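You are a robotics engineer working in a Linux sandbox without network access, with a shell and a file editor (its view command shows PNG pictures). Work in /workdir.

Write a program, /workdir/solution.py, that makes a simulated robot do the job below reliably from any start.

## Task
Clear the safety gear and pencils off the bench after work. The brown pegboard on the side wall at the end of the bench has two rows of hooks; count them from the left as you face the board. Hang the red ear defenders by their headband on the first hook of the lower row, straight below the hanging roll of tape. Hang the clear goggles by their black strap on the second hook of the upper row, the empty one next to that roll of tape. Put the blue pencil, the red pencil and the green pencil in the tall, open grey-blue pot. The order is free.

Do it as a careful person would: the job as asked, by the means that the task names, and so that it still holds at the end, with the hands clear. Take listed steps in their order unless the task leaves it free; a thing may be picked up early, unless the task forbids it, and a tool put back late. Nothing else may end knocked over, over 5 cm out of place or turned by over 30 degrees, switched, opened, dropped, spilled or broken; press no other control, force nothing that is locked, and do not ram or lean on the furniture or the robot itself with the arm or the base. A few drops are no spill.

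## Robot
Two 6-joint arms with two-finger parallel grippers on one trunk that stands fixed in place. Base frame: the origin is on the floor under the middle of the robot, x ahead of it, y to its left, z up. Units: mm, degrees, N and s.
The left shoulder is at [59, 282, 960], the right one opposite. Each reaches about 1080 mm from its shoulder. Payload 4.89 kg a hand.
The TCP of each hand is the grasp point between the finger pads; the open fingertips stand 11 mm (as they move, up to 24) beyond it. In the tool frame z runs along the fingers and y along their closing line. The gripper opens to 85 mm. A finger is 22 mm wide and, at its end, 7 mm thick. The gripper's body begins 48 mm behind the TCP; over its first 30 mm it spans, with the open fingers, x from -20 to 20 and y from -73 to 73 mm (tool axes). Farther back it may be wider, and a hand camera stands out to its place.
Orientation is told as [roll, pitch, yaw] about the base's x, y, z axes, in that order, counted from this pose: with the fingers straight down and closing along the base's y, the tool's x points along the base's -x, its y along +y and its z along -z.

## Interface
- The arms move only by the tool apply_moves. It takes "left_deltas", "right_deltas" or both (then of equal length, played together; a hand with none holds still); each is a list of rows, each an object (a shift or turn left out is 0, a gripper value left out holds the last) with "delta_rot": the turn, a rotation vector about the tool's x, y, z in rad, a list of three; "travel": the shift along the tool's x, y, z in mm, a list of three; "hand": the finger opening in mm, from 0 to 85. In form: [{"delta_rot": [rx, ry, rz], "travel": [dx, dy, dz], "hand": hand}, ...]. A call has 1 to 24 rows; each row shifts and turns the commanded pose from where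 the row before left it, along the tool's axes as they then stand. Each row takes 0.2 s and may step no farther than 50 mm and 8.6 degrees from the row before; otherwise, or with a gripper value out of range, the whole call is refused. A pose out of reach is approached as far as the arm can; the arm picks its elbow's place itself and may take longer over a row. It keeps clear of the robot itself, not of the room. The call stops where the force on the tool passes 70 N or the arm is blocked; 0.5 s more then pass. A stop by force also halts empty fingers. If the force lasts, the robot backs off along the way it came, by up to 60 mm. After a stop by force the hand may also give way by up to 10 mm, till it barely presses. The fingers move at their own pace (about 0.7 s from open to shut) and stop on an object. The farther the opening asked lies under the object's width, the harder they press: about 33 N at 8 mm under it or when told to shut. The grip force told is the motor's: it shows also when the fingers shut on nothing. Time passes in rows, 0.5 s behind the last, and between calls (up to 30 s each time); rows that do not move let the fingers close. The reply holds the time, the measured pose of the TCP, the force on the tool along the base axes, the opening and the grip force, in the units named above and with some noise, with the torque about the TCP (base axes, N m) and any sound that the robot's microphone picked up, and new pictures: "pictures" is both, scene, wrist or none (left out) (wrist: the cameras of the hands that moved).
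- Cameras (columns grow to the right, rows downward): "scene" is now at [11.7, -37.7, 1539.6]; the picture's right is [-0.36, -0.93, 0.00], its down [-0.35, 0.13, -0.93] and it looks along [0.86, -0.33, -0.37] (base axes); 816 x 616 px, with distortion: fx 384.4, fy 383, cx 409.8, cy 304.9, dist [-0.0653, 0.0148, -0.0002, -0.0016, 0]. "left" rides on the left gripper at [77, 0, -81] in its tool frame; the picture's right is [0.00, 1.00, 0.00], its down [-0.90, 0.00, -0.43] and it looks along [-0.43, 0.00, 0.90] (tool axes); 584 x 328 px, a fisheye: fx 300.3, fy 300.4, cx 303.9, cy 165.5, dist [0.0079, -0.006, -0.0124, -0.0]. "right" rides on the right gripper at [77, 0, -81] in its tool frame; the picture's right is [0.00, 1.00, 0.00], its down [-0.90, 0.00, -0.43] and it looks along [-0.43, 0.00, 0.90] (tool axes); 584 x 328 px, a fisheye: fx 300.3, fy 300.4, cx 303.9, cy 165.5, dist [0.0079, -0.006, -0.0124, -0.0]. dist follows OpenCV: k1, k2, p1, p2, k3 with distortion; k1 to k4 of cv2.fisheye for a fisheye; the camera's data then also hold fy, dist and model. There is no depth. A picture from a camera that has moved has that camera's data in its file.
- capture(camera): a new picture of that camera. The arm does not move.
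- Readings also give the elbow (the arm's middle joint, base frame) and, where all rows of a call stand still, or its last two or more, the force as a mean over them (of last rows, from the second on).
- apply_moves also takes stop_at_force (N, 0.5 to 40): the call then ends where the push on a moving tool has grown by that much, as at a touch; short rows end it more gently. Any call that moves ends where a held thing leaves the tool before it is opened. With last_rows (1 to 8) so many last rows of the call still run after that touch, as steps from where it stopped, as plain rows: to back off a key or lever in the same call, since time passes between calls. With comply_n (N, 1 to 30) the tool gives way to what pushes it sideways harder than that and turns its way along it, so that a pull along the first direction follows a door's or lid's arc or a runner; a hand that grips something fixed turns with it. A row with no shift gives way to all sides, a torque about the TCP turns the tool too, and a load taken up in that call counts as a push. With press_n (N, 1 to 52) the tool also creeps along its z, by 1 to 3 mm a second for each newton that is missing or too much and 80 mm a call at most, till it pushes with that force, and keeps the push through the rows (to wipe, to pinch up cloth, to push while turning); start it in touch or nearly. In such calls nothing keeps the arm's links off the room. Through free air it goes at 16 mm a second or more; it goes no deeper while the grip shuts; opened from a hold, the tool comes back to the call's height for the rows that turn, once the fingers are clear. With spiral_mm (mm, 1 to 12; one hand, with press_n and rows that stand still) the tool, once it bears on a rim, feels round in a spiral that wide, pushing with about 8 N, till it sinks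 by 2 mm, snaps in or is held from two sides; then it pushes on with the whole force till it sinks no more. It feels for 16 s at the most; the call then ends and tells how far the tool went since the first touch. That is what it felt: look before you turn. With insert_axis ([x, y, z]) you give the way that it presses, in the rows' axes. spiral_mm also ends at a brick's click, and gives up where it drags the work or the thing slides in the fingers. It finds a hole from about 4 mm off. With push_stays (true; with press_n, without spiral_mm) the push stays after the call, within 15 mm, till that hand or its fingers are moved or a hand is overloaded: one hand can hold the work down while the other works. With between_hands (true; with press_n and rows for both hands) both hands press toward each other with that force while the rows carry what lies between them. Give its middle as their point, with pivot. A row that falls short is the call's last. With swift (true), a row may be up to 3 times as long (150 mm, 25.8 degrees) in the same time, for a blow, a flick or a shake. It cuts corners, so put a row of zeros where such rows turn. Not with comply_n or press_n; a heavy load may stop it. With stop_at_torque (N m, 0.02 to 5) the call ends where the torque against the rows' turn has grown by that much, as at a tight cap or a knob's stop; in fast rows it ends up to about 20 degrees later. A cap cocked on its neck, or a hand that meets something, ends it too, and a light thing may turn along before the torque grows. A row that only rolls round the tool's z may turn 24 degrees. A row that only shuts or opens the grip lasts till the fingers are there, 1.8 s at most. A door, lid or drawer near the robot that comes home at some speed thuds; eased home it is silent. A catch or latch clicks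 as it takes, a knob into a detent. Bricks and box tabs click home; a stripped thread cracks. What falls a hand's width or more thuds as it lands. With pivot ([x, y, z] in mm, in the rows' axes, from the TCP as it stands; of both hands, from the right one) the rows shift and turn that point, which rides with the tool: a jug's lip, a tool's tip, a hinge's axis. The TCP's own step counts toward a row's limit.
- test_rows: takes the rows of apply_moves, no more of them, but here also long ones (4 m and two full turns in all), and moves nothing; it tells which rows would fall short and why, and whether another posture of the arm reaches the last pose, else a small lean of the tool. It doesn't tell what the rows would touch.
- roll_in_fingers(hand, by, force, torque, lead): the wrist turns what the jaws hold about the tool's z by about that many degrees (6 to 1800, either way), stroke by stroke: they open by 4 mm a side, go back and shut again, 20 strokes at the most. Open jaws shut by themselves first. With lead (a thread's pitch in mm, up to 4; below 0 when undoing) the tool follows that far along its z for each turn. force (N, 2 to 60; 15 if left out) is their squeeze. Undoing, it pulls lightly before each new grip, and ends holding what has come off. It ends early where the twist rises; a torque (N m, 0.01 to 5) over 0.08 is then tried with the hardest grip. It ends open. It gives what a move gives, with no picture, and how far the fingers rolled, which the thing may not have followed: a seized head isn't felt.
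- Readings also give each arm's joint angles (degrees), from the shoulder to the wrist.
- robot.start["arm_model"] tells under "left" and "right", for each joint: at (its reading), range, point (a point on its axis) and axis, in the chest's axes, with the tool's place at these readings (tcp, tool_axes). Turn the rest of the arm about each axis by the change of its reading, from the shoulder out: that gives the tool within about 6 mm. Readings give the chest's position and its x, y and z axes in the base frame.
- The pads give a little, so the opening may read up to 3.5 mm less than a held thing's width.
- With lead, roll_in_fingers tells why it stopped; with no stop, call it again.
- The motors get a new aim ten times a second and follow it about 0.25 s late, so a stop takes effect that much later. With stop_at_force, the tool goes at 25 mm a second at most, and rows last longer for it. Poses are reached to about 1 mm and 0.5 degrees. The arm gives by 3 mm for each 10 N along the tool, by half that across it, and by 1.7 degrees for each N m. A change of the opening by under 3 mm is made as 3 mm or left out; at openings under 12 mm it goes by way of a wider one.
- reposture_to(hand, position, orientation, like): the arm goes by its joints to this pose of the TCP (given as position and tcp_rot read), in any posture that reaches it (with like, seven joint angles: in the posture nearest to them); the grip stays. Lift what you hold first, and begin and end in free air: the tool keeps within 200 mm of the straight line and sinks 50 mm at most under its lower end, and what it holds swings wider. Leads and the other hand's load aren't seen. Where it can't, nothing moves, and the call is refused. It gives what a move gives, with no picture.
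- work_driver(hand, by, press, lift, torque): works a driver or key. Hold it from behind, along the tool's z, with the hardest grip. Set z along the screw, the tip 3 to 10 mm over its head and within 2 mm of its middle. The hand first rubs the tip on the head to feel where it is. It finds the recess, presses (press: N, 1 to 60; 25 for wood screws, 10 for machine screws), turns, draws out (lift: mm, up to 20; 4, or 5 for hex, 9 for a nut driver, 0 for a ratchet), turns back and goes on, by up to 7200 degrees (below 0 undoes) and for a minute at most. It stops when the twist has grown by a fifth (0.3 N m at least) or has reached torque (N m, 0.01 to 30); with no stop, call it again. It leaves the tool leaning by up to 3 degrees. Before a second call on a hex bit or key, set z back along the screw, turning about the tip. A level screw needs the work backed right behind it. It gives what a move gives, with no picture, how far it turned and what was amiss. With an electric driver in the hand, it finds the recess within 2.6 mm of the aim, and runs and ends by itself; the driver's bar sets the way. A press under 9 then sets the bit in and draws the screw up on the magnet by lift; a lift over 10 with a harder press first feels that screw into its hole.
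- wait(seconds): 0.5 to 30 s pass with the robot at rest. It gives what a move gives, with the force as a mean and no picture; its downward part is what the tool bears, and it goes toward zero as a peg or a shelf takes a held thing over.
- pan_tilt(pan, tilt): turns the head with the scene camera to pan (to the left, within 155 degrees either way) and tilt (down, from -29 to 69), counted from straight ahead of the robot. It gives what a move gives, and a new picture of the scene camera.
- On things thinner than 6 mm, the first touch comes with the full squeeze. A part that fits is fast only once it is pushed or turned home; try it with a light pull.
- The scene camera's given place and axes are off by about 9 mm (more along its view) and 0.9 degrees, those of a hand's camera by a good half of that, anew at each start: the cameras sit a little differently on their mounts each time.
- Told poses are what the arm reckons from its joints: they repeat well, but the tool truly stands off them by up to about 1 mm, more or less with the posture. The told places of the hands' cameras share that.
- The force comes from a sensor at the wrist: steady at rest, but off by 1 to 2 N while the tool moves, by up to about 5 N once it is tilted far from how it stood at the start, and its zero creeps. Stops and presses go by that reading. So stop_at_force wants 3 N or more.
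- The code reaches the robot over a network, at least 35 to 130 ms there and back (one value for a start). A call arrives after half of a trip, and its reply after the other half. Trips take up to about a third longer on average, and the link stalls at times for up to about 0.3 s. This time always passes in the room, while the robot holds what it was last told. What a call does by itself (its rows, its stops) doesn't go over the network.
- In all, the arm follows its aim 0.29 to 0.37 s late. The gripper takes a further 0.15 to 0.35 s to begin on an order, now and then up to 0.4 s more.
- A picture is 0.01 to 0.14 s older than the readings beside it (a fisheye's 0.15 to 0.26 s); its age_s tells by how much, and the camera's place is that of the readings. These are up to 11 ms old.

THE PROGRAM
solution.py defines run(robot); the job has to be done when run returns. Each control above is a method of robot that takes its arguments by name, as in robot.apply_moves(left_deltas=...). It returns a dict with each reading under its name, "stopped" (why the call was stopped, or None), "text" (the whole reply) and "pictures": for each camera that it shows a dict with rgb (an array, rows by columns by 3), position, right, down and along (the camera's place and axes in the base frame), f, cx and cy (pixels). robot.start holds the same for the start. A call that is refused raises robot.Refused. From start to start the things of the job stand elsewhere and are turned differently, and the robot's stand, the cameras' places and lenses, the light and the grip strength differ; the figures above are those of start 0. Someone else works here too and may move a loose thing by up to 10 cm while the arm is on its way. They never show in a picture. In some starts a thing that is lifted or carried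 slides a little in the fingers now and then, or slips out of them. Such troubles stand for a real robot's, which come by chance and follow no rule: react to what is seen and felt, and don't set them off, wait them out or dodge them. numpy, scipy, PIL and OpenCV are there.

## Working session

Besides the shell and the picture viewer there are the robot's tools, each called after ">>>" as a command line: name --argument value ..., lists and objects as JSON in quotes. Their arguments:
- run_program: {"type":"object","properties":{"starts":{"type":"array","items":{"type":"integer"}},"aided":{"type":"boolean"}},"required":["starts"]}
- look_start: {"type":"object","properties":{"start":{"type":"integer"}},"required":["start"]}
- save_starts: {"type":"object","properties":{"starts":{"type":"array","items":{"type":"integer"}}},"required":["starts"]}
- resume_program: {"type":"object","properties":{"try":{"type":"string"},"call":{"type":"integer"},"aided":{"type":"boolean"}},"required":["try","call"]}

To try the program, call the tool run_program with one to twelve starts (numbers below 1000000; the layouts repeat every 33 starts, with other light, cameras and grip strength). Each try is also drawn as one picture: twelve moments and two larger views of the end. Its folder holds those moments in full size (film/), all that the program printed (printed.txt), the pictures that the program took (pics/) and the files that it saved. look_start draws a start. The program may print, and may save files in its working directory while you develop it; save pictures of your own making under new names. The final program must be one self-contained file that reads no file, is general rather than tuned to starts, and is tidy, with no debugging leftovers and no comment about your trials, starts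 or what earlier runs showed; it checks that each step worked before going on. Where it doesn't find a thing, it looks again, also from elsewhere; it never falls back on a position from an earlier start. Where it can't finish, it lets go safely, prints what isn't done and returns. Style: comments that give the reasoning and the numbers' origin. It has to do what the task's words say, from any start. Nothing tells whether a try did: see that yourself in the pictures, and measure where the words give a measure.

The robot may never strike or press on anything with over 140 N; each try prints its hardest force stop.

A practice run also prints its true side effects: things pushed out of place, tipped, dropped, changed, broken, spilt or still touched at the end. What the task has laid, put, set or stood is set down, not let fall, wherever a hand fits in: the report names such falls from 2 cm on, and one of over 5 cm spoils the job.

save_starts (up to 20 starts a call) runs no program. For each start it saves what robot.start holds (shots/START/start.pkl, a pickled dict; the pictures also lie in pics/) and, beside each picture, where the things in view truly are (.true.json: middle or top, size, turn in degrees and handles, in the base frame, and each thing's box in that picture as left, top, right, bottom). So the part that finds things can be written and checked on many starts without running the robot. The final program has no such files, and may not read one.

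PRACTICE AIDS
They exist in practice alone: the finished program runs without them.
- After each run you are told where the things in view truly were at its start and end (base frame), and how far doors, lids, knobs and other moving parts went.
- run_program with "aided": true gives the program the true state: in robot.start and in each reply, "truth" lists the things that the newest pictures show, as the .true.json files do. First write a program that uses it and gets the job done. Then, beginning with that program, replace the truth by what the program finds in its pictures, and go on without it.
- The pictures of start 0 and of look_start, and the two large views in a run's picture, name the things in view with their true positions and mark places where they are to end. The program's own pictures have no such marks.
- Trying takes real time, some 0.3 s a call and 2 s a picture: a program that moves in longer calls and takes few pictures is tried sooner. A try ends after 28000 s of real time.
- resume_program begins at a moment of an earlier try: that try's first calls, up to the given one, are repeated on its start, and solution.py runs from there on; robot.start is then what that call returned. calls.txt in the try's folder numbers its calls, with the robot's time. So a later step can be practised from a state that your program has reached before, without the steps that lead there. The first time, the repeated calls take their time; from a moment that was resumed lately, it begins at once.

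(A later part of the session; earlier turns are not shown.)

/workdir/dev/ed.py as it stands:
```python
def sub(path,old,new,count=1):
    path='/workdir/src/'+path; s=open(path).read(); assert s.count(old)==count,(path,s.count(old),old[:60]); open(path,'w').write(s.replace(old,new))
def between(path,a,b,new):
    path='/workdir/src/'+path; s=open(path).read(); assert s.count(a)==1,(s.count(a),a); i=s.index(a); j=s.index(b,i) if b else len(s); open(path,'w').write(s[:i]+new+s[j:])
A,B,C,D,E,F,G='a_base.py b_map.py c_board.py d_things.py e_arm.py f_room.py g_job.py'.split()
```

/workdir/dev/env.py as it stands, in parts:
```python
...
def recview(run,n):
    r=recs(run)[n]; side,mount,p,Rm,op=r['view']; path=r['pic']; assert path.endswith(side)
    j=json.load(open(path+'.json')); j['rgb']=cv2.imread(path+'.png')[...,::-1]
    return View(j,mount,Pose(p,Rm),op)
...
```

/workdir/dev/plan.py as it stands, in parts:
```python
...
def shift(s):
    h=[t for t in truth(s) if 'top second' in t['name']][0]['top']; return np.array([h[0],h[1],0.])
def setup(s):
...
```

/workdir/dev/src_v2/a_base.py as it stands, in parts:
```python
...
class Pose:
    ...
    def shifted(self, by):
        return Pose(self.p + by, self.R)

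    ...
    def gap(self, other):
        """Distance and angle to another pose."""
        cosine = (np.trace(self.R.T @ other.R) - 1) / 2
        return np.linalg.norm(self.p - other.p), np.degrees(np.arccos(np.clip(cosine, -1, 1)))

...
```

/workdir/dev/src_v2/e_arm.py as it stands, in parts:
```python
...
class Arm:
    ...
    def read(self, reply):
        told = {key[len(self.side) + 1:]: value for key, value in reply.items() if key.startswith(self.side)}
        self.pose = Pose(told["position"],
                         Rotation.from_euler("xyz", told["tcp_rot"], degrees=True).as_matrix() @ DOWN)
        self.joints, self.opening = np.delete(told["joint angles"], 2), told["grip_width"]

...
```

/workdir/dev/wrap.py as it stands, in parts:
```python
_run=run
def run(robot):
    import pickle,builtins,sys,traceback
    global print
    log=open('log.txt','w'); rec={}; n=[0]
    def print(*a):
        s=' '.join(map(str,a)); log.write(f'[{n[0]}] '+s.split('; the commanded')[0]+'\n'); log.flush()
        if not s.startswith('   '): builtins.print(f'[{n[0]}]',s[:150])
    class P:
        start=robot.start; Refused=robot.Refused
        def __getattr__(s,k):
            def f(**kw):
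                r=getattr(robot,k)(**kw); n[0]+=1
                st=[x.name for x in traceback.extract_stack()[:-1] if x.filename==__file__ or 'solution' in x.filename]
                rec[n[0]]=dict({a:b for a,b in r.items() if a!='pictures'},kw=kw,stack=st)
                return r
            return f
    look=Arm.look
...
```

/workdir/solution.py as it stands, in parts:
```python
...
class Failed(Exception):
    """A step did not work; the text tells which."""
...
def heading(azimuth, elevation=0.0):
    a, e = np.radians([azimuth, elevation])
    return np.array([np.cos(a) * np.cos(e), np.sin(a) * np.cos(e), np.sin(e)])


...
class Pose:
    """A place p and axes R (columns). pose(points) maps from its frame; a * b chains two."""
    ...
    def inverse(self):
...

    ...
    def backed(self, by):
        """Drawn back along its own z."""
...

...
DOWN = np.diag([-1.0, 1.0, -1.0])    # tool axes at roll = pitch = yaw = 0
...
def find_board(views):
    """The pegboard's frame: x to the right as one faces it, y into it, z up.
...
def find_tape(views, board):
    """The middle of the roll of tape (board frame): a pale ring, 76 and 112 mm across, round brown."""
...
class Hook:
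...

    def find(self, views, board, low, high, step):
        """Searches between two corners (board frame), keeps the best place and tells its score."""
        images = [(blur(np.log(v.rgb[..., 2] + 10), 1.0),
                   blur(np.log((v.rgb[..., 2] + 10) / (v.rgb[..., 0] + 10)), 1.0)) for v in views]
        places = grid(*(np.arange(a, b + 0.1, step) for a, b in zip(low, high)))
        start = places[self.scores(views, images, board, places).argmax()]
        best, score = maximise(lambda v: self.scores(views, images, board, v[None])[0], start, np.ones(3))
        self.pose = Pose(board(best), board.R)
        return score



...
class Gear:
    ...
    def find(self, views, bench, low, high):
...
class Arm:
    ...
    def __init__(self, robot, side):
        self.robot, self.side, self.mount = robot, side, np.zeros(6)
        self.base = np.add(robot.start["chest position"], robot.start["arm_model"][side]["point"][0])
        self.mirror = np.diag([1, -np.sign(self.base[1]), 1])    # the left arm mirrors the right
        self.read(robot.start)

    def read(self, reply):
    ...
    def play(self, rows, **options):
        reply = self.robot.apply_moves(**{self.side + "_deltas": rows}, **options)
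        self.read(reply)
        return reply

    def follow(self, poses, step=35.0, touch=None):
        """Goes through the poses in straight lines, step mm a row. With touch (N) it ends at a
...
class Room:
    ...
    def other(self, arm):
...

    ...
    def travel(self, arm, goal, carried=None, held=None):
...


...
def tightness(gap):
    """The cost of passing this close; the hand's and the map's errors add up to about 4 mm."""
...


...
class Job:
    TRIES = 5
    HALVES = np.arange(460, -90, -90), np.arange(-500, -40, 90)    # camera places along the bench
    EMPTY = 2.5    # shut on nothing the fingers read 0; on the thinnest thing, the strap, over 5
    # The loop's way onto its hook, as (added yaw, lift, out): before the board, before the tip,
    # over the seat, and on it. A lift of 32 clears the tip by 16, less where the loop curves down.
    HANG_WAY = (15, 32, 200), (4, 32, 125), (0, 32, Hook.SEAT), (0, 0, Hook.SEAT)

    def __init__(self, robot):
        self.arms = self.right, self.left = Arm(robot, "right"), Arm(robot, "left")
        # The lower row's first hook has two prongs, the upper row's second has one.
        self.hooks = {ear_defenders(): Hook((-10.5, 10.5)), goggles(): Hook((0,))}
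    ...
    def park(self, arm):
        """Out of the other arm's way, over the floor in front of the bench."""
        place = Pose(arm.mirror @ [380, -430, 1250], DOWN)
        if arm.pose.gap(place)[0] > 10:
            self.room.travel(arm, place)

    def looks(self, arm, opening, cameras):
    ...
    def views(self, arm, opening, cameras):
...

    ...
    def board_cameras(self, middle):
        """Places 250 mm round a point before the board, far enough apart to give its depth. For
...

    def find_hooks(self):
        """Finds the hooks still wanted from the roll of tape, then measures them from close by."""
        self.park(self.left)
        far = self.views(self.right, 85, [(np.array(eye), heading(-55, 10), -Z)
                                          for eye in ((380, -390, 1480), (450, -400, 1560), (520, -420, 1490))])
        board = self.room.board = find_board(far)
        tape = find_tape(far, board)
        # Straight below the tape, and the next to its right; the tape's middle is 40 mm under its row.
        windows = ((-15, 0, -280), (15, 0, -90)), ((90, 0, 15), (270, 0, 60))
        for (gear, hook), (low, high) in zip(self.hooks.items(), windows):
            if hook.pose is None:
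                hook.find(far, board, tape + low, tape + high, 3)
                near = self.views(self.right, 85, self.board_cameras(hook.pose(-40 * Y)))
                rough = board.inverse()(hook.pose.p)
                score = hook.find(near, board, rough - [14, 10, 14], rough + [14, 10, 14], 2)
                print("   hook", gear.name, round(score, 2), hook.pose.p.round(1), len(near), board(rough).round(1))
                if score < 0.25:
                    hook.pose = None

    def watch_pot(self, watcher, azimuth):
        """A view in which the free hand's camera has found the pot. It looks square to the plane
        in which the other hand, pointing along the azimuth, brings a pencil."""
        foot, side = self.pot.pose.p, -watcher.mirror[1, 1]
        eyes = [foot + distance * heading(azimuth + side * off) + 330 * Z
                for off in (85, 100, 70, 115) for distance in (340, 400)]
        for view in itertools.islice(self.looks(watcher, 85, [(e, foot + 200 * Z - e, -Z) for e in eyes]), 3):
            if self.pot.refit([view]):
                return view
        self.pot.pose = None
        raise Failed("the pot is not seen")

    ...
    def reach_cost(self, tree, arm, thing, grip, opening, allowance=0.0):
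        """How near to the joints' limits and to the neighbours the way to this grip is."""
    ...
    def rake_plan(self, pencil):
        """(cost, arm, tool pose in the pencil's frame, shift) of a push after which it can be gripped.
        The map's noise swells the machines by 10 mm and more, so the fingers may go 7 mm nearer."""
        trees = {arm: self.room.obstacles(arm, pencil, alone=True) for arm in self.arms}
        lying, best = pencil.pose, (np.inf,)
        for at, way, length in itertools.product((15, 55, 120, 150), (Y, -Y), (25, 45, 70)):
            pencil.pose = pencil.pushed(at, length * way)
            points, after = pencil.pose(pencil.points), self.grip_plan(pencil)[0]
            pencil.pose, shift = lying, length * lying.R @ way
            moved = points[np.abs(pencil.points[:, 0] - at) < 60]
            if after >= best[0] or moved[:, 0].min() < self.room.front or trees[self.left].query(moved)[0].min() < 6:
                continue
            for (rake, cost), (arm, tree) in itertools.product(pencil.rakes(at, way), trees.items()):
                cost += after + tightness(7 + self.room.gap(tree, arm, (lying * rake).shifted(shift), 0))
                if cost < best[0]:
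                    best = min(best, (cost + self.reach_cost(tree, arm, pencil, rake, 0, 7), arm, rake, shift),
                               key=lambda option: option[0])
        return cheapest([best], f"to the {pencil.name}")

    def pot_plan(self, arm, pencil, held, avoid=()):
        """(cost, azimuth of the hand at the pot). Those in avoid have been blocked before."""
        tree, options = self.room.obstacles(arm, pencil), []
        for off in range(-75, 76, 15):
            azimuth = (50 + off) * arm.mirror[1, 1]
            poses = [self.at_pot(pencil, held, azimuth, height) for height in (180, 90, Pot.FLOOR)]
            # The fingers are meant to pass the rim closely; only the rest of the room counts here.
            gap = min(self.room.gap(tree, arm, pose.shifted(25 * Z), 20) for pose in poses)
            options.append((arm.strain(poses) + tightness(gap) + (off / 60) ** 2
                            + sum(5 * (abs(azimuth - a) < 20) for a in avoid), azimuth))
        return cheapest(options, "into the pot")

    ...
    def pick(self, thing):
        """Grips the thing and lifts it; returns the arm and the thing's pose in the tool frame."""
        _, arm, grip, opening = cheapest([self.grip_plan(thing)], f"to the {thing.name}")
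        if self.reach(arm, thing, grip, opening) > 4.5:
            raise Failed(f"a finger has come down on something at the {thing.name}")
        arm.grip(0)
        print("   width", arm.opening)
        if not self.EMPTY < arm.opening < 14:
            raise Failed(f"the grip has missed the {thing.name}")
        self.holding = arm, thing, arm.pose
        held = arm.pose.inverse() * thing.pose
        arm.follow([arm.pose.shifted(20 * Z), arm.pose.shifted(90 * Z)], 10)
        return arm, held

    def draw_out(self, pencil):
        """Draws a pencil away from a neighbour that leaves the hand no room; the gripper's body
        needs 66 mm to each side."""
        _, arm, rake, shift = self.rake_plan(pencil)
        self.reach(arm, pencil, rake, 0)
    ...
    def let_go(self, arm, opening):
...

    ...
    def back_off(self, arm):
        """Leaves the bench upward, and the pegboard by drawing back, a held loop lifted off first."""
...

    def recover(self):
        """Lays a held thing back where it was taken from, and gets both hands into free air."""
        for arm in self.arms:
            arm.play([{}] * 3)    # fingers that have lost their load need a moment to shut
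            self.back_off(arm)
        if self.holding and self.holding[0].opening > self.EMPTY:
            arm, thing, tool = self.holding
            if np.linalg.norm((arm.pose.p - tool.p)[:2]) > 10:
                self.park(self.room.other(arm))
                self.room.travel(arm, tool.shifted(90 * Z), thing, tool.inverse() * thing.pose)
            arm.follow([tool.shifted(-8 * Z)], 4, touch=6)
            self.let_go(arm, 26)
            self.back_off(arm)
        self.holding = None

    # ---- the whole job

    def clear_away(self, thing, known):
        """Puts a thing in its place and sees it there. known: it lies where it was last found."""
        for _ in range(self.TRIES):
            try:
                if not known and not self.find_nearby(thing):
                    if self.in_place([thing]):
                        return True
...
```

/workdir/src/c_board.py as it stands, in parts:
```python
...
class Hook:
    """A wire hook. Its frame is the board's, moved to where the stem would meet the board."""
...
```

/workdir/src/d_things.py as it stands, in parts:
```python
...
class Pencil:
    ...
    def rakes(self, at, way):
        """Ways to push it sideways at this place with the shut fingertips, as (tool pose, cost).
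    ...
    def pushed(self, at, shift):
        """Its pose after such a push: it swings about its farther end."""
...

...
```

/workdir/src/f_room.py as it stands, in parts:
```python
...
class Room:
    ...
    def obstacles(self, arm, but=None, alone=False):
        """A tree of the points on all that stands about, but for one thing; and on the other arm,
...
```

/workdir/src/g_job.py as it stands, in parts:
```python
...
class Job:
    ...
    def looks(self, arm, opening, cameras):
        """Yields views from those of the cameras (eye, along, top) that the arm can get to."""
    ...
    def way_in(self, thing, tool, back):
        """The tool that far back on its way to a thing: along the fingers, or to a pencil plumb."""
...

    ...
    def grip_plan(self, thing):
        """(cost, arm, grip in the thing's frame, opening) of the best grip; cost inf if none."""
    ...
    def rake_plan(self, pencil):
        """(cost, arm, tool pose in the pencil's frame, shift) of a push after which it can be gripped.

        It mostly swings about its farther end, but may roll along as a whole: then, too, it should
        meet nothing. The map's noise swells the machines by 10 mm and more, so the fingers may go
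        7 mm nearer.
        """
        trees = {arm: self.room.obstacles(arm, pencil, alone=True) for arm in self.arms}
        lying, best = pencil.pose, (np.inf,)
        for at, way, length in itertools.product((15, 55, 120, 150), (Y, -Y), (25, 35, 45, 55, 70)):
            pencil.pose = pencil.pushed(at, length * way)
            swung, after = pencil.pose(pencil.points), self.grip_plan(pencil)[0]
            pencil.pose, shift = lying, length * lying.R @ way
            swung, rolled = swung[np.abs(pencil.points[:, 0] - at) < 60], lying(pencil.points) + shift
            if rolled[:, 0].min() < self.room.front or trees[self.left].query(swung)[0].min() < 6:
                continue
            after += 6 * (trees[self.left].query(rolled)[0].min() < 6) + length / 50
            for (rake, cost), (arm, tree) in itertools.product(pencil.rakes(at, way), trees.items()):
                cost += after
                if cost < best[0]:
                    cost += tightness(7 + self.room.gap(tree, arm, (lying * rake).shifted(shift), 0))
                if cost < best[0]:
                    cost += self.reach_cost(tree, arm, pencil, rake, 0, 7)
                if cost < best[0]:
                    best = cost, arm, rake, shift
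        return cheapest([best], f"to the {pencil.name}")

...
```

View /workdir/pics/s.png

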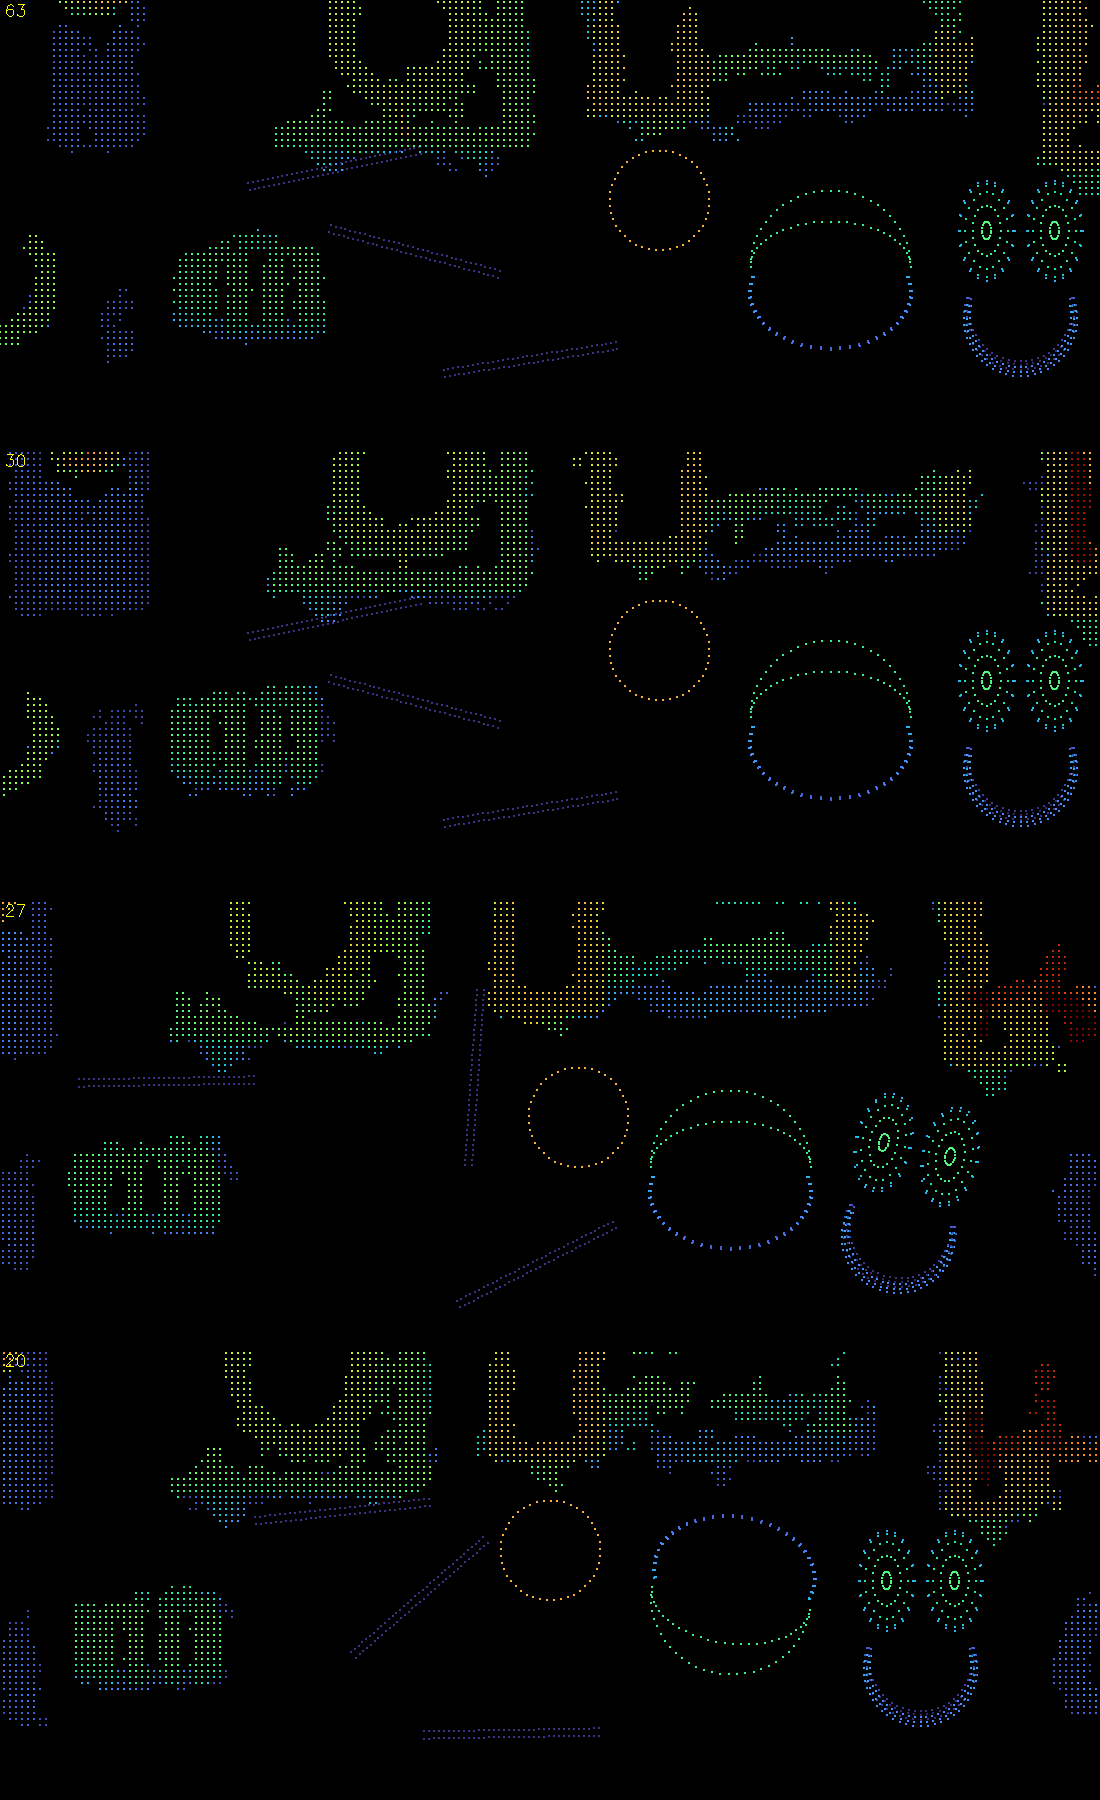

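```bash
cd /workdir; cat > dev/t32.py <<'E'
__name__='x'
exec(open('/workdir/dev/plan.py').read())
s=int(sys.argv[1]); J=setup(s); J.room.front=shift(s)[0]+80
p=max(J.pencils,key=lambda p:J.grip_plan(p)[0])
for o in J.pencils+list(J.hooks):
    if o is not p: o.pose=None
print(p.pose.p.round(),p.pose.R[:,0].round(2))
arm=J.left; tree=J.room.obstacles(arm,p,alone=True); lying=p.pose
for at in (8,15,35,55,75,100,120,135,150,162):
  for way in (Y,-Y):
    if (lying.R@way)[0]>0: continue
    best=[]
    for rake,c in p.rakes(at,way):
        g=min(J.room.gap(tree,arm,J.way_in(p,lying*rake,b),0) for b in (0,25,70))
        best.append((round(g,1),round(c,1),[round(J.room.gap(tree,arm,(lying*rake).shifted(l*lying.R@way),0)) for l in (25,45,70)]))
    best.sort(reverse=True); out=[]
    for l in (25,35,45,55,70):
        p.pose=p.pushed(at,l*way); a=J.grip_plan(p)[0]; p.pose=lying.shifted(l*lying.R@way); b=J.grip_plan(p)[0]; g=tree.query(p.pose(p.points))[0].min(); p.pose=lying; out.append(f'{a:.1f}/{b:.1f}/{g:.0f}')
    print(at,[tuple(map(float,b[:2]))+(b[2],) for b in best[:2]],out,flush=True)
E
python dev/t32.py 63
```

```text
[794. 302. 854.] [ 0.21 -0.98  0.  ]
8 [(8.3, 2.2, [3, -10, -15]), (6.3, 1.2, [6, -7, -15])] ['inf/inf/15', 'inf/inf/6', 'inf/inf/3', 'inf/inf/1', 'inf/2.4/1']
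15 [(7.5, 2.2, [3, -10, -15]), (6.1, 1.2, [3, -7, -15])] ['inf/inf/15', 'inf/inf/6', 'inf/inf/3', 'inf/inf/1', 'inf/2.4/1']
35 [(1.6, 2.2, [2, -5, -13]), (0.1, 1.2, [1, -2, -11])] ['inf/inf/15', 'inf/inf/6', 'inf/inf/3', 'inf/inf/1', 'inf/2.4/1']
55 [(-6.0, 2.5, [-6, -13, -15]), (-6.0, 1.5, [-7, -12, -14])] ['inf/inf/15', 'inf/inf/6', 'inf/inf/3', 'inf/inf/1', 'inf/2.4/1']
75 [(-5.9, 0.8, [-6, -15, -15]), (-5.9, 0.8, [-6, -15, -15])] ['inf/inf/15', 'inf/inf/6', 'inf/inf/3', 'inf/inf/1', 'inf/2.4/1']
100 [(-5.1, 4.0, [-4, -1, 0]), (-5.1, 4.0, [-8, -5, -6])] ['inf/inf/15', 'inf/inf/6', '3.4/inf/3', '1.5/inf/1', '1.4/2.4/1']
120 [(-3.9, 4.0, [6, 8, 13]), (-3.9, 4.0, [-8, -5, -6])] ['inf/inf/15', 'inf/inf/6', 'inf/inf/3', '3.1/inf/1', '1.4/2.4/1']
135 [(-4.5, 2.8, [11, 18, 17]), (-4.5, 2.8, [11, 18, 17])] ['inf/inf/15', 'inf/inf/6', 'inf/inf/3', 'inf/inf/1', '1.6/2.4/1']
150 [(-6.5, 2.8, [8, 28, 32]), (-6.5, 2.8, [4, 20, 32])] ['inf/inf/15', 'inf/inf/6', 'inf/inf/3', 'inf/inf/1', '2.8/2.4/1']
162 [(-5.0, 2.8, [7, 21, 39]), (-6.8, 1.8, [5, 18, 36])] ['inf/inf/15', 'inf/inf/6', 'inf/inf/3', 'inf/inf/1', '4.3/2.4/1']
```

```bash
cd /workdir; python - <<'E'
exec(open('/workdir/dev/ed.py').read())
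sub(G,'''        meet nothing. The map's noise swells the machines by 10 mm and more, so the fingers may go
        7 mm nearer.
''','''        meet nothing. The map's noise swells the machines by 10 to 20 mm, so the fingers, which feel
        their way, may go 7 mm nearer, and 13 if nothing else will do.
''')
sub(G,'''            for (rake, cost), (arm, tree) in itertools.product(pencil.rakes(at, way), trees.items()):
                cost += after
                if cost < best[0]:
                    cost += tightness(7 + self.room.gap(tree, arm, (lying * rake).shifted(shift), 0))
                if cost < best[0]:
                    cost += self.reach_cost(tree, arm, pencil, rake, 0, 7)
''','''            for nearer, (rake, cost), (arm, tree) in itertools.product((7, 13), pencil.rakes(at, way), trees.items()):
                cost += after + nearer - 7
                if cost < best[0]:
                    cost += tightness(nearer + self.room.gap(tree, arm, (lying * rake).shifted(shift), 0))
                if cost < best[0]:
                    cost += self.reach_cost(tree, arm, pencil, rake, 0, nearer)
''')
sub(G,'''    def pot_plan(''','''    def lift_plan(self, arm, thing, held):
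        """The level shift, mostly none, that takes a gripped thing from under any overhang."""
        tree, load = self.room.obstacles(arm, thing), held(thing.points)

        def merit(shift):
            gap = self.room.gap(tree, arm, arm.pose.shifted(shift), arm.opening, load)
            return min(gap, 8) - np.linalg.norm(shift) / 15

        return max((r * heading(a) for r in (0, 15, 30, 45) for a in range(0, 360, 30)), key=merit)

    def pot_plan(''')
sub(G,'''        self.holding = arm, thing, arm.pose
        held = arm.pose.inverse() * thing.pose
''','''        held = arm.pose.inverse() * thing.pose
        shift = self.lift_plan(arm, thing, held)
        if shift.any():
            print("   shift", shift.round())
            arm.follow([arm.pose.shifted(shift + 2 * Z)], 4, touch=8)
            thing.pose = arm.pose * held
        self.holding = arm, thing, arm.pose
''')
# refusals are failures like any other
sub(E,'''        reply = self.robot.apply_moves(**{self.side + "_deltas": rows}, **options)
''','''        try:
            reply = self.robot.apply_moves(**{self.side + "_deltas": rows}, **options)
        except self.robot.Refused as refusal:
            raise Failed(f"a move of the {self.side} arm was refused: {refusal}") from refusal
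''')
between(G,'    def find_hooks','    def watch_pot','''    def find_hooks(self):
        """Finds the hooks still wanted from the roll of tape, then measures them from close by.
        If that fails it looks again from higher up, then from farther along the wall."""
        self.park(self.left)
        for aside in np.array([(0, 0, 0), (-20, -20, 60), (60, 20, -20)]):
            try:
                far = self.views(self.right, 85, [(eye + aside, heading(-55, 10), -Z) for eye in self.BOARD_EYES])
                board = find_board(far)
                tape, self.room.board = find_tape(far, board), board
                # Straight below the tape, and the next to its right; the tape's middle is 40 mm under its row.
                windows = ((-15, 0, -280), (15, 0, -90)), ((90, 0, 15), (270, 0, 60))
                for hook, (low, high) in zip(self.hooks.values(), windows):
                    if hook.pose is None:
                        self.measure_hook(hook, far, tape + low, tape + high)
            except Failed as failure:
                print("pegboard:", failure)
            if all(hook.pose is not None for hook in self.hooks.values()):
                return

    def measure_hook(self, hook, far, low, high):
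        """The right place scores 0.33 to 0.5 in the near views, a wrong one 0.28 at the most."""
        rough, _ = hook.search(far, self.room.board, low, high, 3)
        near = self.views(self.right, 85, self.board_cameras(rough(-40 * Y)))
        middle = self.room.board.inverse()(rough.p)
        pose, score = hook.search(near, self.room.board, middle - 14, middle + 14, 2)
        print("   hook", round(score, 2), pose.p.round(1), len(near), rough.p.round(1))
        if score > 0.29:
            hook.pose = pose

''')
sub(G,'''    EMPTY = 2.5 ''','''    BOARD_EYES = (380, -390, 1480), (450, -400, 1560), (520, -420, 1490)    # to see all the pegboard
    EMPTY = 2.5 ''')
sub(C,'''    def find(self, views, board, low, high, step):
        """Searches between two corners (board frame), keeps the best place and tells its score.
''','''    def search(self, views, board, low, high, step):
        """The best pose between two corners (board frame), and its score.
''')
sub(C,'''        self.pose = Pose(board(best), board.R)
        return score
''','''        return Pose(board(best), board.R), score
''')
between(G,'    def recover(self):','    # ---- the whole job','''    def lay_back(self):
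        """Lays a held thing back where it was taken from, and gets both hands into free air."""
        for arm in self.arms:
            arm.play([{}] * 3)    # fingers that have lost their load need a moment to shut
            self.back_off(arm)
        if self.holding and self.holding[0].opening > self.EMPTY:
            arm, thing, tool = self.holding
            if np.linalg.norm((arm.pose.p - tool.p)[:2]) > 10:
                self.park(self.room.other(arm))
                self.room.travel(arm, tool.shifted(90 * Z), thing, tool.inverse() * thing.pose)
            arm.follow([tool.shifted(-8 * Z)], 4, touch=6)
            self.let_go(arm, 26)
            self.back_off(arm)
        self.holding = None

    def recover(self):
        """Makes ready for a new try. If that fails too, the hands draw toward the robot's front,
        where there is room, feeling their way, and it is tried again."""
        for _ in range(3):
            try:
                return self.lay_back()
            except Failed as failure:
                print("recovering:", failure)
            for arm in self.arms:
                way = arm.home.p - arm.pose.p
                arm.follow([arm.pose.shifted(way * 80 / max(80, np.linalg.norm(way)))], 10, touch=8)
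        raise Failed("the hands cannot be got clear")

    def set_down(self):
        """The last resort: a thing still held goes straight down onto the bench, if it is over it."""
        if self.holding:
            arm = self.holding[0]
            if arm.pose.p[0] > self.room.front and arm.follow([Pose([*arm.pose.p[:2], self.room.bench], arm.pose.R)], 8, touch=4):
                self.let_go(arm, 26)
                arm.follow([arm.pose.backed(60)], 10, touch=8)

''')
sub(G,'''        place = Pose(arm.mirror @ [380, -430, 1250], DOWN)
        if arm.pose.gap(place)[0] > 10:
            self.room.travel(arm, place)
''','''        if arm.pose.gap(arm.home)[0] > 10:
            self.room.travel(arm, arm.home)
''')
sub(G,'''        """Out of the other arm's way, over the floor in front of the bench."""
''','')
sub(E,'''        self.read(robot.start)
''','''        # Its place of rest: out of the other arm's way, over the floor in front of the bench.
        self.home = Pose(self.mirror @ [380, -430, 1250], DOWN)
        self.read(robot.start)
''')
between(G,'def run(robot):',None,'''def run(robot):
    job = Job(robot)
    for step in (job.work, job.set_down):
        try:
            step()
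        except Failed as failure:
            print("Stopped:", failure)
    print("Not done: " + ", ".join(thing.name for thing in job.todo) if job.todo else "All done.")
''')
E
cat src/*.py dev/wrap.py > solution.py; python -m pyflakes solution.py 2>/dev/null | head; timeout 560 python dev/plan.py 63 30
```

```text
63 | ear 0.4 w[0 0 8] y-46 | gog 0.6 w[0 0 0] y-64 | l 0.8 x13 az-50 | l 1.7 x148 az-50 | RAKE l 18.0 [120.   5.  23.] x[ 0.  -0.8 -0.5] [-68. -15.] | l 1.4 x148 az-50 top 111111 26s
30 | ear 0.4 w[0 0 8] y-46 | gog 0.6 w[0 0 0] y-64 | l 0.8 x13 az-50 | l 1.7 x148 az-50 | RAKE l 12.7 [120.   5.  23.] x[ 0.  -0.8 -0.5] [-68. -15.] | l 1.4 x148 az-50 top 111111 25s
```

```bash
cd /workdir; cat > dev/t33.py <<'E'
exec(open('/workdir/dev/plan.py').read().split("if __name__")[0])
for run in sys.argv[1:]:
    s=int(run.split('start')[1]); ns=looks(run,'find_hooks'); 
    far=[recview(run,n) for n in ns[:3]]; board=find_board(far); tape=find_tape(far,board)
    hk=shift(s)+[0,-50,1649]; near=[recview(run,n) for n in ns[3:13]]
    for hook,(low,high),true,nv in zip((Hook((-10.5,10.5)),Hook((0,))),(((-15,0,-280),(15,0,-90)),((90,0,15),(270,0,60))),(hk+[177.8,0,-203.2],hk),([v for v in near if v.pose.p[2]<1480 and v.pose.p[0]>hk[0]+20][:5],[v for v in near if v.pose.p[2]>1450 and v.pose.p[0]<hk[0]+30][:5])):
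        rough,s0=hook.search(far,board,tape+low,tape+high,3); m=board.inverse()(rough.p)
        pose,s1=hook.search(nv,board,m-14,m+14,2)
        print(run,len(nv),(rough.p-true).round(),round(s0,2),(pose.p-true).round(1),round(s1,2),flush=True)
E
python dev/t33.py 015_start63 015_start47 015_start60 & python dev/t33.py 015_start51 015_start35 015_start62; wait
```

```text
015_start51 5 [-1.  2.  1.] 0.36 [0.6 1.3 1.7] 0.36
015_start63 5 [1. 6. 0.] 0.3 [3.1 1.9 1.2] 0.36
015_start51 4 [-0.  0.  1.] 0.28 [-0.2 -1.   1.8] 0.47
015_start63 5 [5. 2. 2.] 0.13 [ 3.5 -3.   1.3] 0.34
015_start35 5 [-1.  3. -0.] 0.4 [1.  1.3 0. ] 0.34
015_start47 5 [-1. -3.  1.] 0.37 [-2.7  0.6  0. ] 0.36
015_start35 4 [-0.  2.  1.] 0.36 [ 1.  -0.5  0.6] 0.45
015_start47 4 [-5. -0.  0.] 0.4 [-1.6 -0.5  1. ] 0.5
015_start62 5 [ 1.  5. -0.] 0.36 [3.2 0.1 0.6] 0.37
015_start60 5 [-1.  1. -4.] 0.37 [ 2.1 -1.9 -0.4] 0.33
015_start62 4 [4. 1. 1.] 0.21 [ 2.5 -2.4  0.9] 0.43
015_start60 4 [ 0.  0. -2.] 0.38 [ 1.9 -5.  -0.9] 0.45
```

```bash
cd /workdir; cat > dev/t34.py <<'E'
exec(open('/workdir/dev/plan.py').read().split("if __name__")[0])
for run in sys.argv[1:]:
    s=int(run.split('start')[1]); ns=looks(run,'find_hooks'); 
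    hk=shift(s)+[0,-50,1649]; near=[recview(run,n) for n in ns[3:13]]; board=Pose(hk,B)
    for hook,true,nv in zip((Hook((-10.5,10.5)),Hook((0,))),(hk+[177.8,0,-203.2],hk),([v for v in near if v.pose.p[2]<1480 and v.pose.p[0]>hk[0]+20][:5],[v for v in near if v.pose.p[2]>1450 and v.pose.p[0]<hk[0]+30][:5])):
        out=[]
        for d in ([0,0,0],[20,0,0],[-25,0,0],[0,0,22],[0,0,-25],[50,0,0],[-50,0,-20],[0,0,-60]):
            m=board.inverse()(true)+d; pose,s1=hook.search(nv,board,m-14,m+14,2); out.append(f'{s1:.2f}/{np.linalg.norm(pose.p-true):.0f}')
        print(run,*out,flush=True)
E
python dev/t34.py 015_start63 015_start47 015_start60 & python dev/t34.py 015_start51 015_start35 015_start62; wait
```

```text
015_start51 0.36/3 0.27/13 0.24/20 0.24/20 0.11/22 0.07/50 0.07/50 0.07/45
015_start63 0.35/4 0.23/14 0.23/18 0.23/20 0.15/10 0.07/49 0.08/51 0.08/46
015_start51 0.48/2 0.48/2 0.14/26 0.48/2 0.09/20 0.08/60 0.12/73 0.17/64
015_start63 0.35/3 0.09/20 0.11/27 0.35/4 0.08/20 0.06/42 0.10/73 0.14/63
015_start35 0.33/1 0.29/12 0.25/21 0.23/18 0.12/12 0.06/50 0.07/55 0.07/47
015_start47 0.33/1 0.29/6 0.23/20 0.26/15 0.12/25 0.05/50 0.06/49 0.08/46
015_start35 0.47/1 0.11/13 0.14/27 0.47/1 0.12/20 0.10/49 0.08/60 0.17/66
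015_start47 0.48/1 0.11/20 0.16/26 0.48/1 0.11/20 0.09/50 0.11/72 0.18/64
015_start62 0.34/2 0.25/11 0.24/15 0.24/15 0.14/12 0.07/48 0.08/53 0.07/46
015_start60 0.33/3 0.27/7 0.23/22 0.23/18 0.19/21 0.07/49 0.06/57 0.08/50
015_start62 0.49/2 0.11/14 0.15/25 0.49/2 0.13/28 0.09/57 0.09/60 0.17/65
015_start60 0.46/5 0.11/11 0.12/30 0.46/5 0.13/36 0.06/45 0.10/37 0.16/69
```

```bash
cd /workdir; python - <<'E'
exec(open('/workdir/dev/ed.py').read())
sub(G,'''        """The right place scores 0.33 to 0.5 in the near views, a wrong one 0.28 at the most."""
''','''        """In the near views the hook scores 0.33 to 0.5, the bare board under 0.2. The window
        is wide enough that a match one prong off loses to the right one."""
''')
sub(G,'middle - 14, middle + 14, 2)','middle - [28, 12, 28], middle + [28, 12, 28], 2)')
sub(G,'if score > 0.29:','if score > 0.25:')
E
sed -i 's/m-14,m+14,2/m-[28,12,28],m+[28,12,28],2/' dev/t33.py; time python dev/t33.py 015_start63 015_start60; cat src/*.py dev/wrap.py > solution.py
```

```text
015_start63 5 [1. 6. 0.] 0.3 [3.1 1.9 1.2] 0.36
015_start63 5 [5. 2. 2.] 0.13 [ 3.5 -3.   1.3] 0.34
015_start60 5 [-1.  1. -4.] 0.37 [ 2.1 -1.9 -0.4] 0.33
015_start60 4 [ 0.  0. -2.] 0.38 [ 1.9 -5.  -0.9] 0.45
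real	0m5.668s
user	0m5.706s
sys	0m0.255s
```

>>> run_program --starts '[96,49,39,56,57,61]' --aided true

```text
start 96: the program ran to its end; ended at 717 s after 247 calls; force stops 0; side effects: none; picture: runs/017_start96/film.png
truly, at the start (base frame, mm): ear defenders middle [700.0, -470.0, 891.0], turned 90.0 degrees; bottom left tool board hook top [678.0, -878.0, 1453.0], turned -180.0 degrees; safety goggles middle [710.0, -280.0, 887.0], turned 90.0 degrees; top second tool board hook top [501.0, -878.0, 1656.0], turned -180.0 degrees; worn pencil middle [729.0, 136.0, 854.0], turned -105.0 degrees; blue brush pot middle [780.0, -109.0, 920.0], turned 18.0 degrees; worn pencil middle [621.0, 20.0, 854.0], turned -81.0 degrees; worn pencil middle [812.0, 216.0, 854.0], turned -78.0 degrees; porcelain mill jar middle [700.0, 304.0, 895.0], turned 90.0 degrees; open ended tube middle [679.0, 430.0, 862.0], turned 0.0 degrees
truly, at the end (base frame, mm): ear defenders middle [679.0, -869.0, 1369.0], turned -173.0 degrees; safety goggles middle [500.0, -872.0, 1579.0], turned -178.0 degrees; top second tool board hook top [501.0, -878.0, 1656.0], turned -180.0 degrees; worn pencil middle [786.0, -127.0, 939.0], turned -40.0 degrees; blue brush pot middle [780.0, -109.0, 920.0], turned 18.0 degrees; worn pencil middle [795.0, -116.0, 937.0], turned 128.0 degrees; worn pencil middle [782.0, -112.0, 936.0], turned -47.0 degrees
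truly, parts that move: jar mill speed dial turns from 0 (shut) to 120 (open) degrees: 0 at the start, 0 to 0 on the way, 0 at the end; front jar roller turns from 0 (shut) to 360 (open) degrees: 0 at the start, 0 to 0 on the way, 0 at the end; three roll mill gap dial turns from 0 (shut) to 60 (open) degrees: 0 at the start, 0 to 0 on the way, 0 at the end; back jar roller turns from 0 (shut) to 360 (open) degrees: 0 at the start, 0 to 0 on the way, 0 at the end; sieve shaker start button slides from 0 (shut) to 4 (open) mm: -0 at the start, -0 to -0 on the way, -0 at the end; feed roller of the mill turns from 0 (shut) to 360 (open) degrees: 0 at the start, 0 to 0 on the way, 0 at the end; roller guard turns from 0 (shut) to 95 (open) degrees: -0 at the start, -0 to -0 on the way, -0 at the end; sieve shaker timer dial turns from 0 (shut) to 60 (open) degrees: 0 at the start, 0 to 0 on the way, 0 at the end
[98] goggles: the goggles is not where it was
[247] All done.

start 49: the program ran to its end; ended at 741 s after 242 calls; force stops 0; side effects: none; picture: runs/017_start49/film.png
truly, at the start (base frame, mm): ear defenders middle [667.0, -407.0, 891.0], turned 74.0 degrees; safety goggles middle [702.0, -190.0, 887.0], turned -165.0 degrees; top second tool board hook top [501.0, -778.0, 1656.0], turned -180.0 degrees; worn pencil middle [590.0, 43.0, 854.0], turned 99.0 degrees; blue brush pot middle [697.0, 212.0, 920.0], turned 75.0 degrees; worn pencil middle [763.0, 111.0, 854.0], turned -180.0 degrees; worn pencil middle [588.0, 304.0, 854.0], turned -78.0 degrees; porcelain mill jar middle [700.0, 404.0, 895.0], turned 90.0 degrees
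truly, at the end (base frame, mm): ear defenders middle [677.0, -772.0, 1369.0], turned -166.0 degrees; safety goggles middle [500.0, -768.0, 1579.0], turned -178.0 degrees; top second tool board hook top [501.0, -778.0, 1656.0], turned -180.0 degrees; worn pencil middle [703.0, 212.0, 932.0], turned -123.0 degrees; blue brush pot middle [697.0, 212.0, 920.0], turned 75.0 degrees; worn pencil middle [694.0, 195.0, 938.0], turned -58.0 degrees; worn pencil middle [712.0, 206.0, 937.0], turned 121.0 degrees; g clamp middle [429.0, -812.0, 1377.0], turned -9.0 degrees
truly, parts that move: three roll mill gap dial turns from 0 (shut) to 60 (open) degrees: 0 at the start, 0 to 0 on the way, 0 at the end; front jar roller turns from 0 (shut) to 360 (open) degrees: 0 at the start, 0 to 0 on the way, 0 at the end; jar mill speed dial turns from 0 (shut) to 120 (open) degrees: 0 at the start, 0 to 0 on the way, 0 at the end; feed roller of the mill turns from 0 (shut) to 360 (open) degrees: 0 at the start, 0 to 0 on the way, 0 at the end; back jar roller turns from 0 (shut) to 360 (open) degrees: 0 at the start, 0 to 0 on the way, 0 at the end; three roll mill run switch turns from -7 (shut) to 7 (open) degrees: -7 at the start, -7 to -7 on the way, -7 at the end; roller guard turns from 0 (shut) to 95 (open) degrees: -0 at the start, -0 to -0 on the way, -0 at the end; middle roller of the mill turns from 0 (shut) to 360 (open) degrees: -0 at the start, -0 to -0 on the way, -0 at the end
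[242] All done.

start 39: the program ran to its end; ended at 668 s after 222 calls; force stops 0; side effects: none; picture: runs/017_start39/film.png
truly, at the start (base frame, mm): ear defenders middle [750.0, -370.0, 891.0], turned 90.0 degrees; safety goggles middle [739.0, -154.0, 887.0], turned -82.0 degrees; top second tool board hook top [551.0, -778.0, 1656.0], turned -180.0 degrees; worn pencil middle [661.0, 187.0, 854.0], turned -109.0 degrees; blue brush pot middle [839.0, 31.0, 920.0], turned 71.0 degrees; worn pencil middle [743.0, 98.0, 854.0], turned 84.0 degrees; worn pencil middle [795.0, 269.0, 854.0], turned -171.0 degrees; porcelain mill jar middle [750.0, 404.0, 895.0], turned 90.0 degrees
truly, at the end (base frame, mm): ear defenders middle [727.0, -769.0, 1369.0], turned -174.0 degrees; safety goggles middle [551.0, -771.0, 1579.0], turned -176.0 degrees; top second tool board hook top [551.0, -778.0, 1656.0], turned -180.0 degrees; worn pencil middle [841.0, 13.0, 938.0], turned -43.0 degrees; blue brush pot middle [839.0, 31.0, 920.0], turned 71.0 degrees; worn pencil middle [854.0, 23.0, 938.0], turned -54.0 degrees; worn pencil middle [845.0, 20.0, 940.0], turned -48.0 degrees; cross screwdriver middle [245.0, -781.0, 1360.0], turned -132.0 degrees; g clamp middle [479.0, -812.0, 1377.0], turned -9.0 degrees
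truly, parts that move: three roll mill gap dial turns from 0 (shut) to 60 (open) degrees: 0 at the start, 0 to 0 on the way, 0 at the end; front jar roller turns from 0 (shut) to 360 (open) degrees: 0 at the start, 0 to 0 on the way, 0 at the end; feed roller of the mill turns from 0 (shut) to 360 (open) degrees: 0 at the start, 0 to 0 on the way, 0 at the end; three roll mill run switch turns from -7 (shut) to 7 (open) degrees: -7 at the start, -7 to -7 on the way, -7 at the end; roller guard turns from 0 (shut) to 95 (open) degrees: -0 at the start, -0 to -0 on the way, -0 at the end; sieve shaker start button slides from 0 (shut) to 4 (open) mm: -0 at the start, -0 to -0 on the way, -0 at the end; sieve shaker timer dial turns from 0 (shut) to 60 (open) degrees: 0 at the start, 0 to 0 on the way, 0 at the end; shaker deck slides from -4 (shut) to 4 (open) mm: 0 at the start, 0 to 0 on the way, 0 at the end
[222] All done.

start 56: the program ran to its end; ended at 790 s after 276 calls; force stops 0; side effects: none; picture: runs/017_start56/film.png
truly, at the start (base frame, mm): ear defenders middle [700.0, -370.0, 891.0], turned 90.0 degrees; safety goggles middle [642.0, -185.0, 887.0], turned -11.0 degrees; top second tool board hook top [501.0, -778.0, 1656.0], turned -180.0 degrees; worn pencil middle [618.0, 101.0, 854.0], turned 78.0 degrees; blue brush pot middle [780.0, 0.0, 920.0], turned 90.0 degrees; worn pencil middle [670.0, 50.0, 854.0], turned 90.0 degrees; worn pencil middle [799.0, 161.0, 854.0], turned -69.0 degrees; porcelain mill jar middle [700.0, 404.0, 895.0], turned 90.0 degrees
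truly, at the end (base frame, mm): ear defenders middle [681.0, -764.0, 1368.0], turned -173.0 degrees; safety goggles middle [500.0, -770.0, 1579.0], turned -179.0 degrees; top second tool board hook top [501.0, -778.0, 1656.0], turned -180.0 degrees; worn pencil middle [789.0, 2.0, 932.0], turned 122.0 degrees; blue brush pot middle [780.0, 0.0, 920.0], turned 90.0 degrees; worn pencil middle [783.0, -9.0, 938.0], turned -48.0 degrees; worn pencil middle [781.0, -19.0, 937.0], turned 136.0 degrees; g clamp middle [429.0, -812.0, 1377.0], turned -9.0 degrees; cross screwdriver middle [195.0, -781.0, 1360.0], turned -132.0 degrees
truly, parts that move: three roll mill gap dial turns from 0 (shut) to 60 (open) degrees: 0 at the start, 0 to 0 on the way, 0 at the end; front jar roller turns from 0 (shut) to 360 (open) degrees: 0 at the start, 0 to 0 on the way, 0 at the end; feed roller of the mill turns from 0 (shut) to 360 (open) degrees: 0 at the start, 0 to 0 on the way, 0 at the end; back jar roller turns from 0 (shut) to 360 (open) degrees: 0 at the start, 0 to 0 on the way, 0 at the end; three roll mill run switch turns from -7 (shut) to 7 (open) degrees: -7 at the start, -7 to -7 on the way, -7 at the end; roller guard turns from 0 (shut) to 95 (open) degrees: -0 at the start, -0 to -0 on the way, -0 at the end; middle roller of the mill turns from 0 (shut) to 360 (open) degrees: -0 at the start, -0 to -0 on the way, -0 at the end; sieve shaker start button slides from 0 (shut) to 4 (open) mm: -0 at the start, -0 to -0 on the way, -0 at the end
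[109] ear defenders: the right arm fell short
[167] blue pencil: the left arm was stopped: stopped in row 12 (left hand): the held thing left the tool; the commanded pose is now the measured one
[276] All done.

start 57: the program ran to its end; ended at 1154 s after 422 calls; force stops 0; side effects: none; picture: runs/017_start57/film.png
truly, at the start (base frame, mm): ear defenders middle [700.0, -370.0, 891.0], turned 90.0 degrees; safety goggles middle [691.0, -177.0, 887.0], turned -34.0 degrees; top second tool board hook top [501.0, -778.0, 1656.0], turned -180.0 degrees; worn pencil middle [649.0, 54.0, 854.0], turned -108.0 degrees; blue brush pot middle [759.0, 52.0, 920.0], turned 91.0 degrees; worn pencil middle [615.0, 232.0, 854.0], turned 57.0 degrees; worn pencil middle [761.0, 237.0, 854.0], turned -35.0 degrees; porcelain mill jar middle [700.0, 404.0, 895.0], turned 90.0 degrees
truly, at the end (base frame, mm): ear defenders middle [680.0, -768.0, 1368.0], turned -171.0 degrees; safety goggles middle [500.0, -771.0, 1579.0], turned -179.0 degrees; top second tool board hook top [501.0, -778.0, 1656.0], turned -180.0 degrees; worn pencil middle [766.0, 54.0, 934.0], turned 63.0 degrees; blue brush pot middle [759.0, 52.0, 920.0], turned 91.0 degrees; worn pencil middle [779.0, 47.0, 937.0], turned 123.0 degrees; worn pencil middle [761.0, 237.0, 854.0], turned -35.0 degrees; g clamp middle [429.0, -812.0, 1377.0], turned -9.0 degrees; cross screwdriver middle [195.0, -781.0, 1360.0], turned -132.0 degrees
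truly, parts that move: three roll mill gap dial turns from 0 (shut) to 60 (open) degrees: 0 at the start, 0 to 0 on the way, 0 at the end; front jar roller turns from 0 (shut) to 360 (open) degrees: 0 at the start, 0 to 0 on the way, 0 at the end; jar mill speed dial turns from 0 (shut) to 120 (open) degrees: 0 at the start, 0 to 0 on the way, 0 at the end; feed roller of the mill turns from 0 (shut) to 360 (open) degrees: 0 at the start, 0 to 0 on the way, 0 at the end; back jar roller turns from 0 (shut) to 360 (open) degrees: 0 at the start, 0 to 0 on the way, 0 at the end; three roll mill run switch turns from -7 (shut) to 7 (open) degrees: -7 at the start, -7 to -7 on the way, -7 at the end; roller guard turns from 0 (shut) to 95 (open) degrees: -0 at the start, -0 to -0 on the way, -0 at the end; middle roller of the mill turns from 0 (shut) to 360 (open) degrees: -0 at the start, -0 to -0 on the way, -0 at the end
[71] ear defenders: the ear defenders is not where it was
[202] green pencil: the green pencil is not where it was
[222] green pencil: the green pencil is not where it was
[242] green pencil: the green pencil is not where it was
[262] green pencil: the green pencil is not where it was
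[282] green pencil: the green pencil is not where it was
[320] green pencil: the green pencil is not where it was
[340] green pencil: the green pencil is not where it was
[360] green pencil: the green pencil is not where it was
[380] green pencil: the green pencil is not where it was
[400] green pencil: the green pencil is not where it was
[422] Not done: green pencil

start 61: the program ran to its end; ended at 683 s after 244 calls; force stops 0; side effects: none; picture: runs/017_start61/film.png
truly, at the start (base frame, mm): ear defenders middle [714.0, -388.0, 891.0], turned 15.0 degrees; safety goggles middle [675.0, -155.0, 887.0], turned 105.0 degrees; top second tool board hook top [501.0, -778.0, 1656.0], turned -180.0 degrees; worn pencil middle [589.0, 134.0, 854.0], turned -106.0 degrees; blue brush pot middle [771.0, 74.0, 920.0], turned 89.0 degrees; worn pencil middle [670.0, 50.0, 854.0], turned 90.0 degrees; worn pencil middle [734.0, 277.0, 854.0], turned 151.0 degrees; porcelain mill jar middle [700.0, 404.0, 895.0], turned 90.0 degrees
truly, at the end (base frame, mm): safety goggles middle [501.0, -768.0, 1579.0], turned 177.0 degrees; top second tool board hook top [501.0, -778.0, 1656.0], turned -180.0 degrees; worn pencil middle [791.0, 69.0, 937.0], turned 122.0 degrees; blue brush pot middle [771.0, 74.0, 920.0], turned 88.0 degrees; worn pencil middle [769.0, 79.0, 931.0], turned -124.0 degrees; worn pencil middle [762.0, 60.0, 936.0], turned -51.0 degrees; g clamp middle [429.0, -812.0, 1377.0], turned -9.0 degrees
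truly, parts that move: three roll mill gap dial turns from 0 (shut) to 60 (open) degrees: 0 at the start, 0 to 0 on the way, 0 at the end; front jar roller turns from 0 (shut) to 360 (open) degrees: 0 at the start, 0 to 0 on the way, 0 at the end; jar mill speed dial turns from 0 (shut) to 120 (open) degrees: 0 at the start, 0 to 0 on the way, 0 at the end; feed roller of the mill turns from 0 (shut) to 360 (open) degrees: 0 at the start, 0 to 0 on the way, 0 at the end; back jar roller turns from 0 (shut) to 360 (open) degrees: 0 at the start, 0 to 0 on the way, 0 at the end; three roll mill run switch turns from -7 (shut) to 7 (open) degrees: -7 at the start, -7 to -7 on the way, -7 at the end; roller guard turns from 0 (shut) to 95 (open) degrees: -0 at the start, -0 to -0 on the way, -0 at the end; middle roller of the mill turns from 0 (shut) to 360 (open) degrees: -0 at the start, -0 to -0 on the way, -0 at the end
[190] green pencil: the left arm was stopped: stopped in row 6 (left hand): the held thing left the tool; the commanded pose is now the measured one
[244] All done.
```

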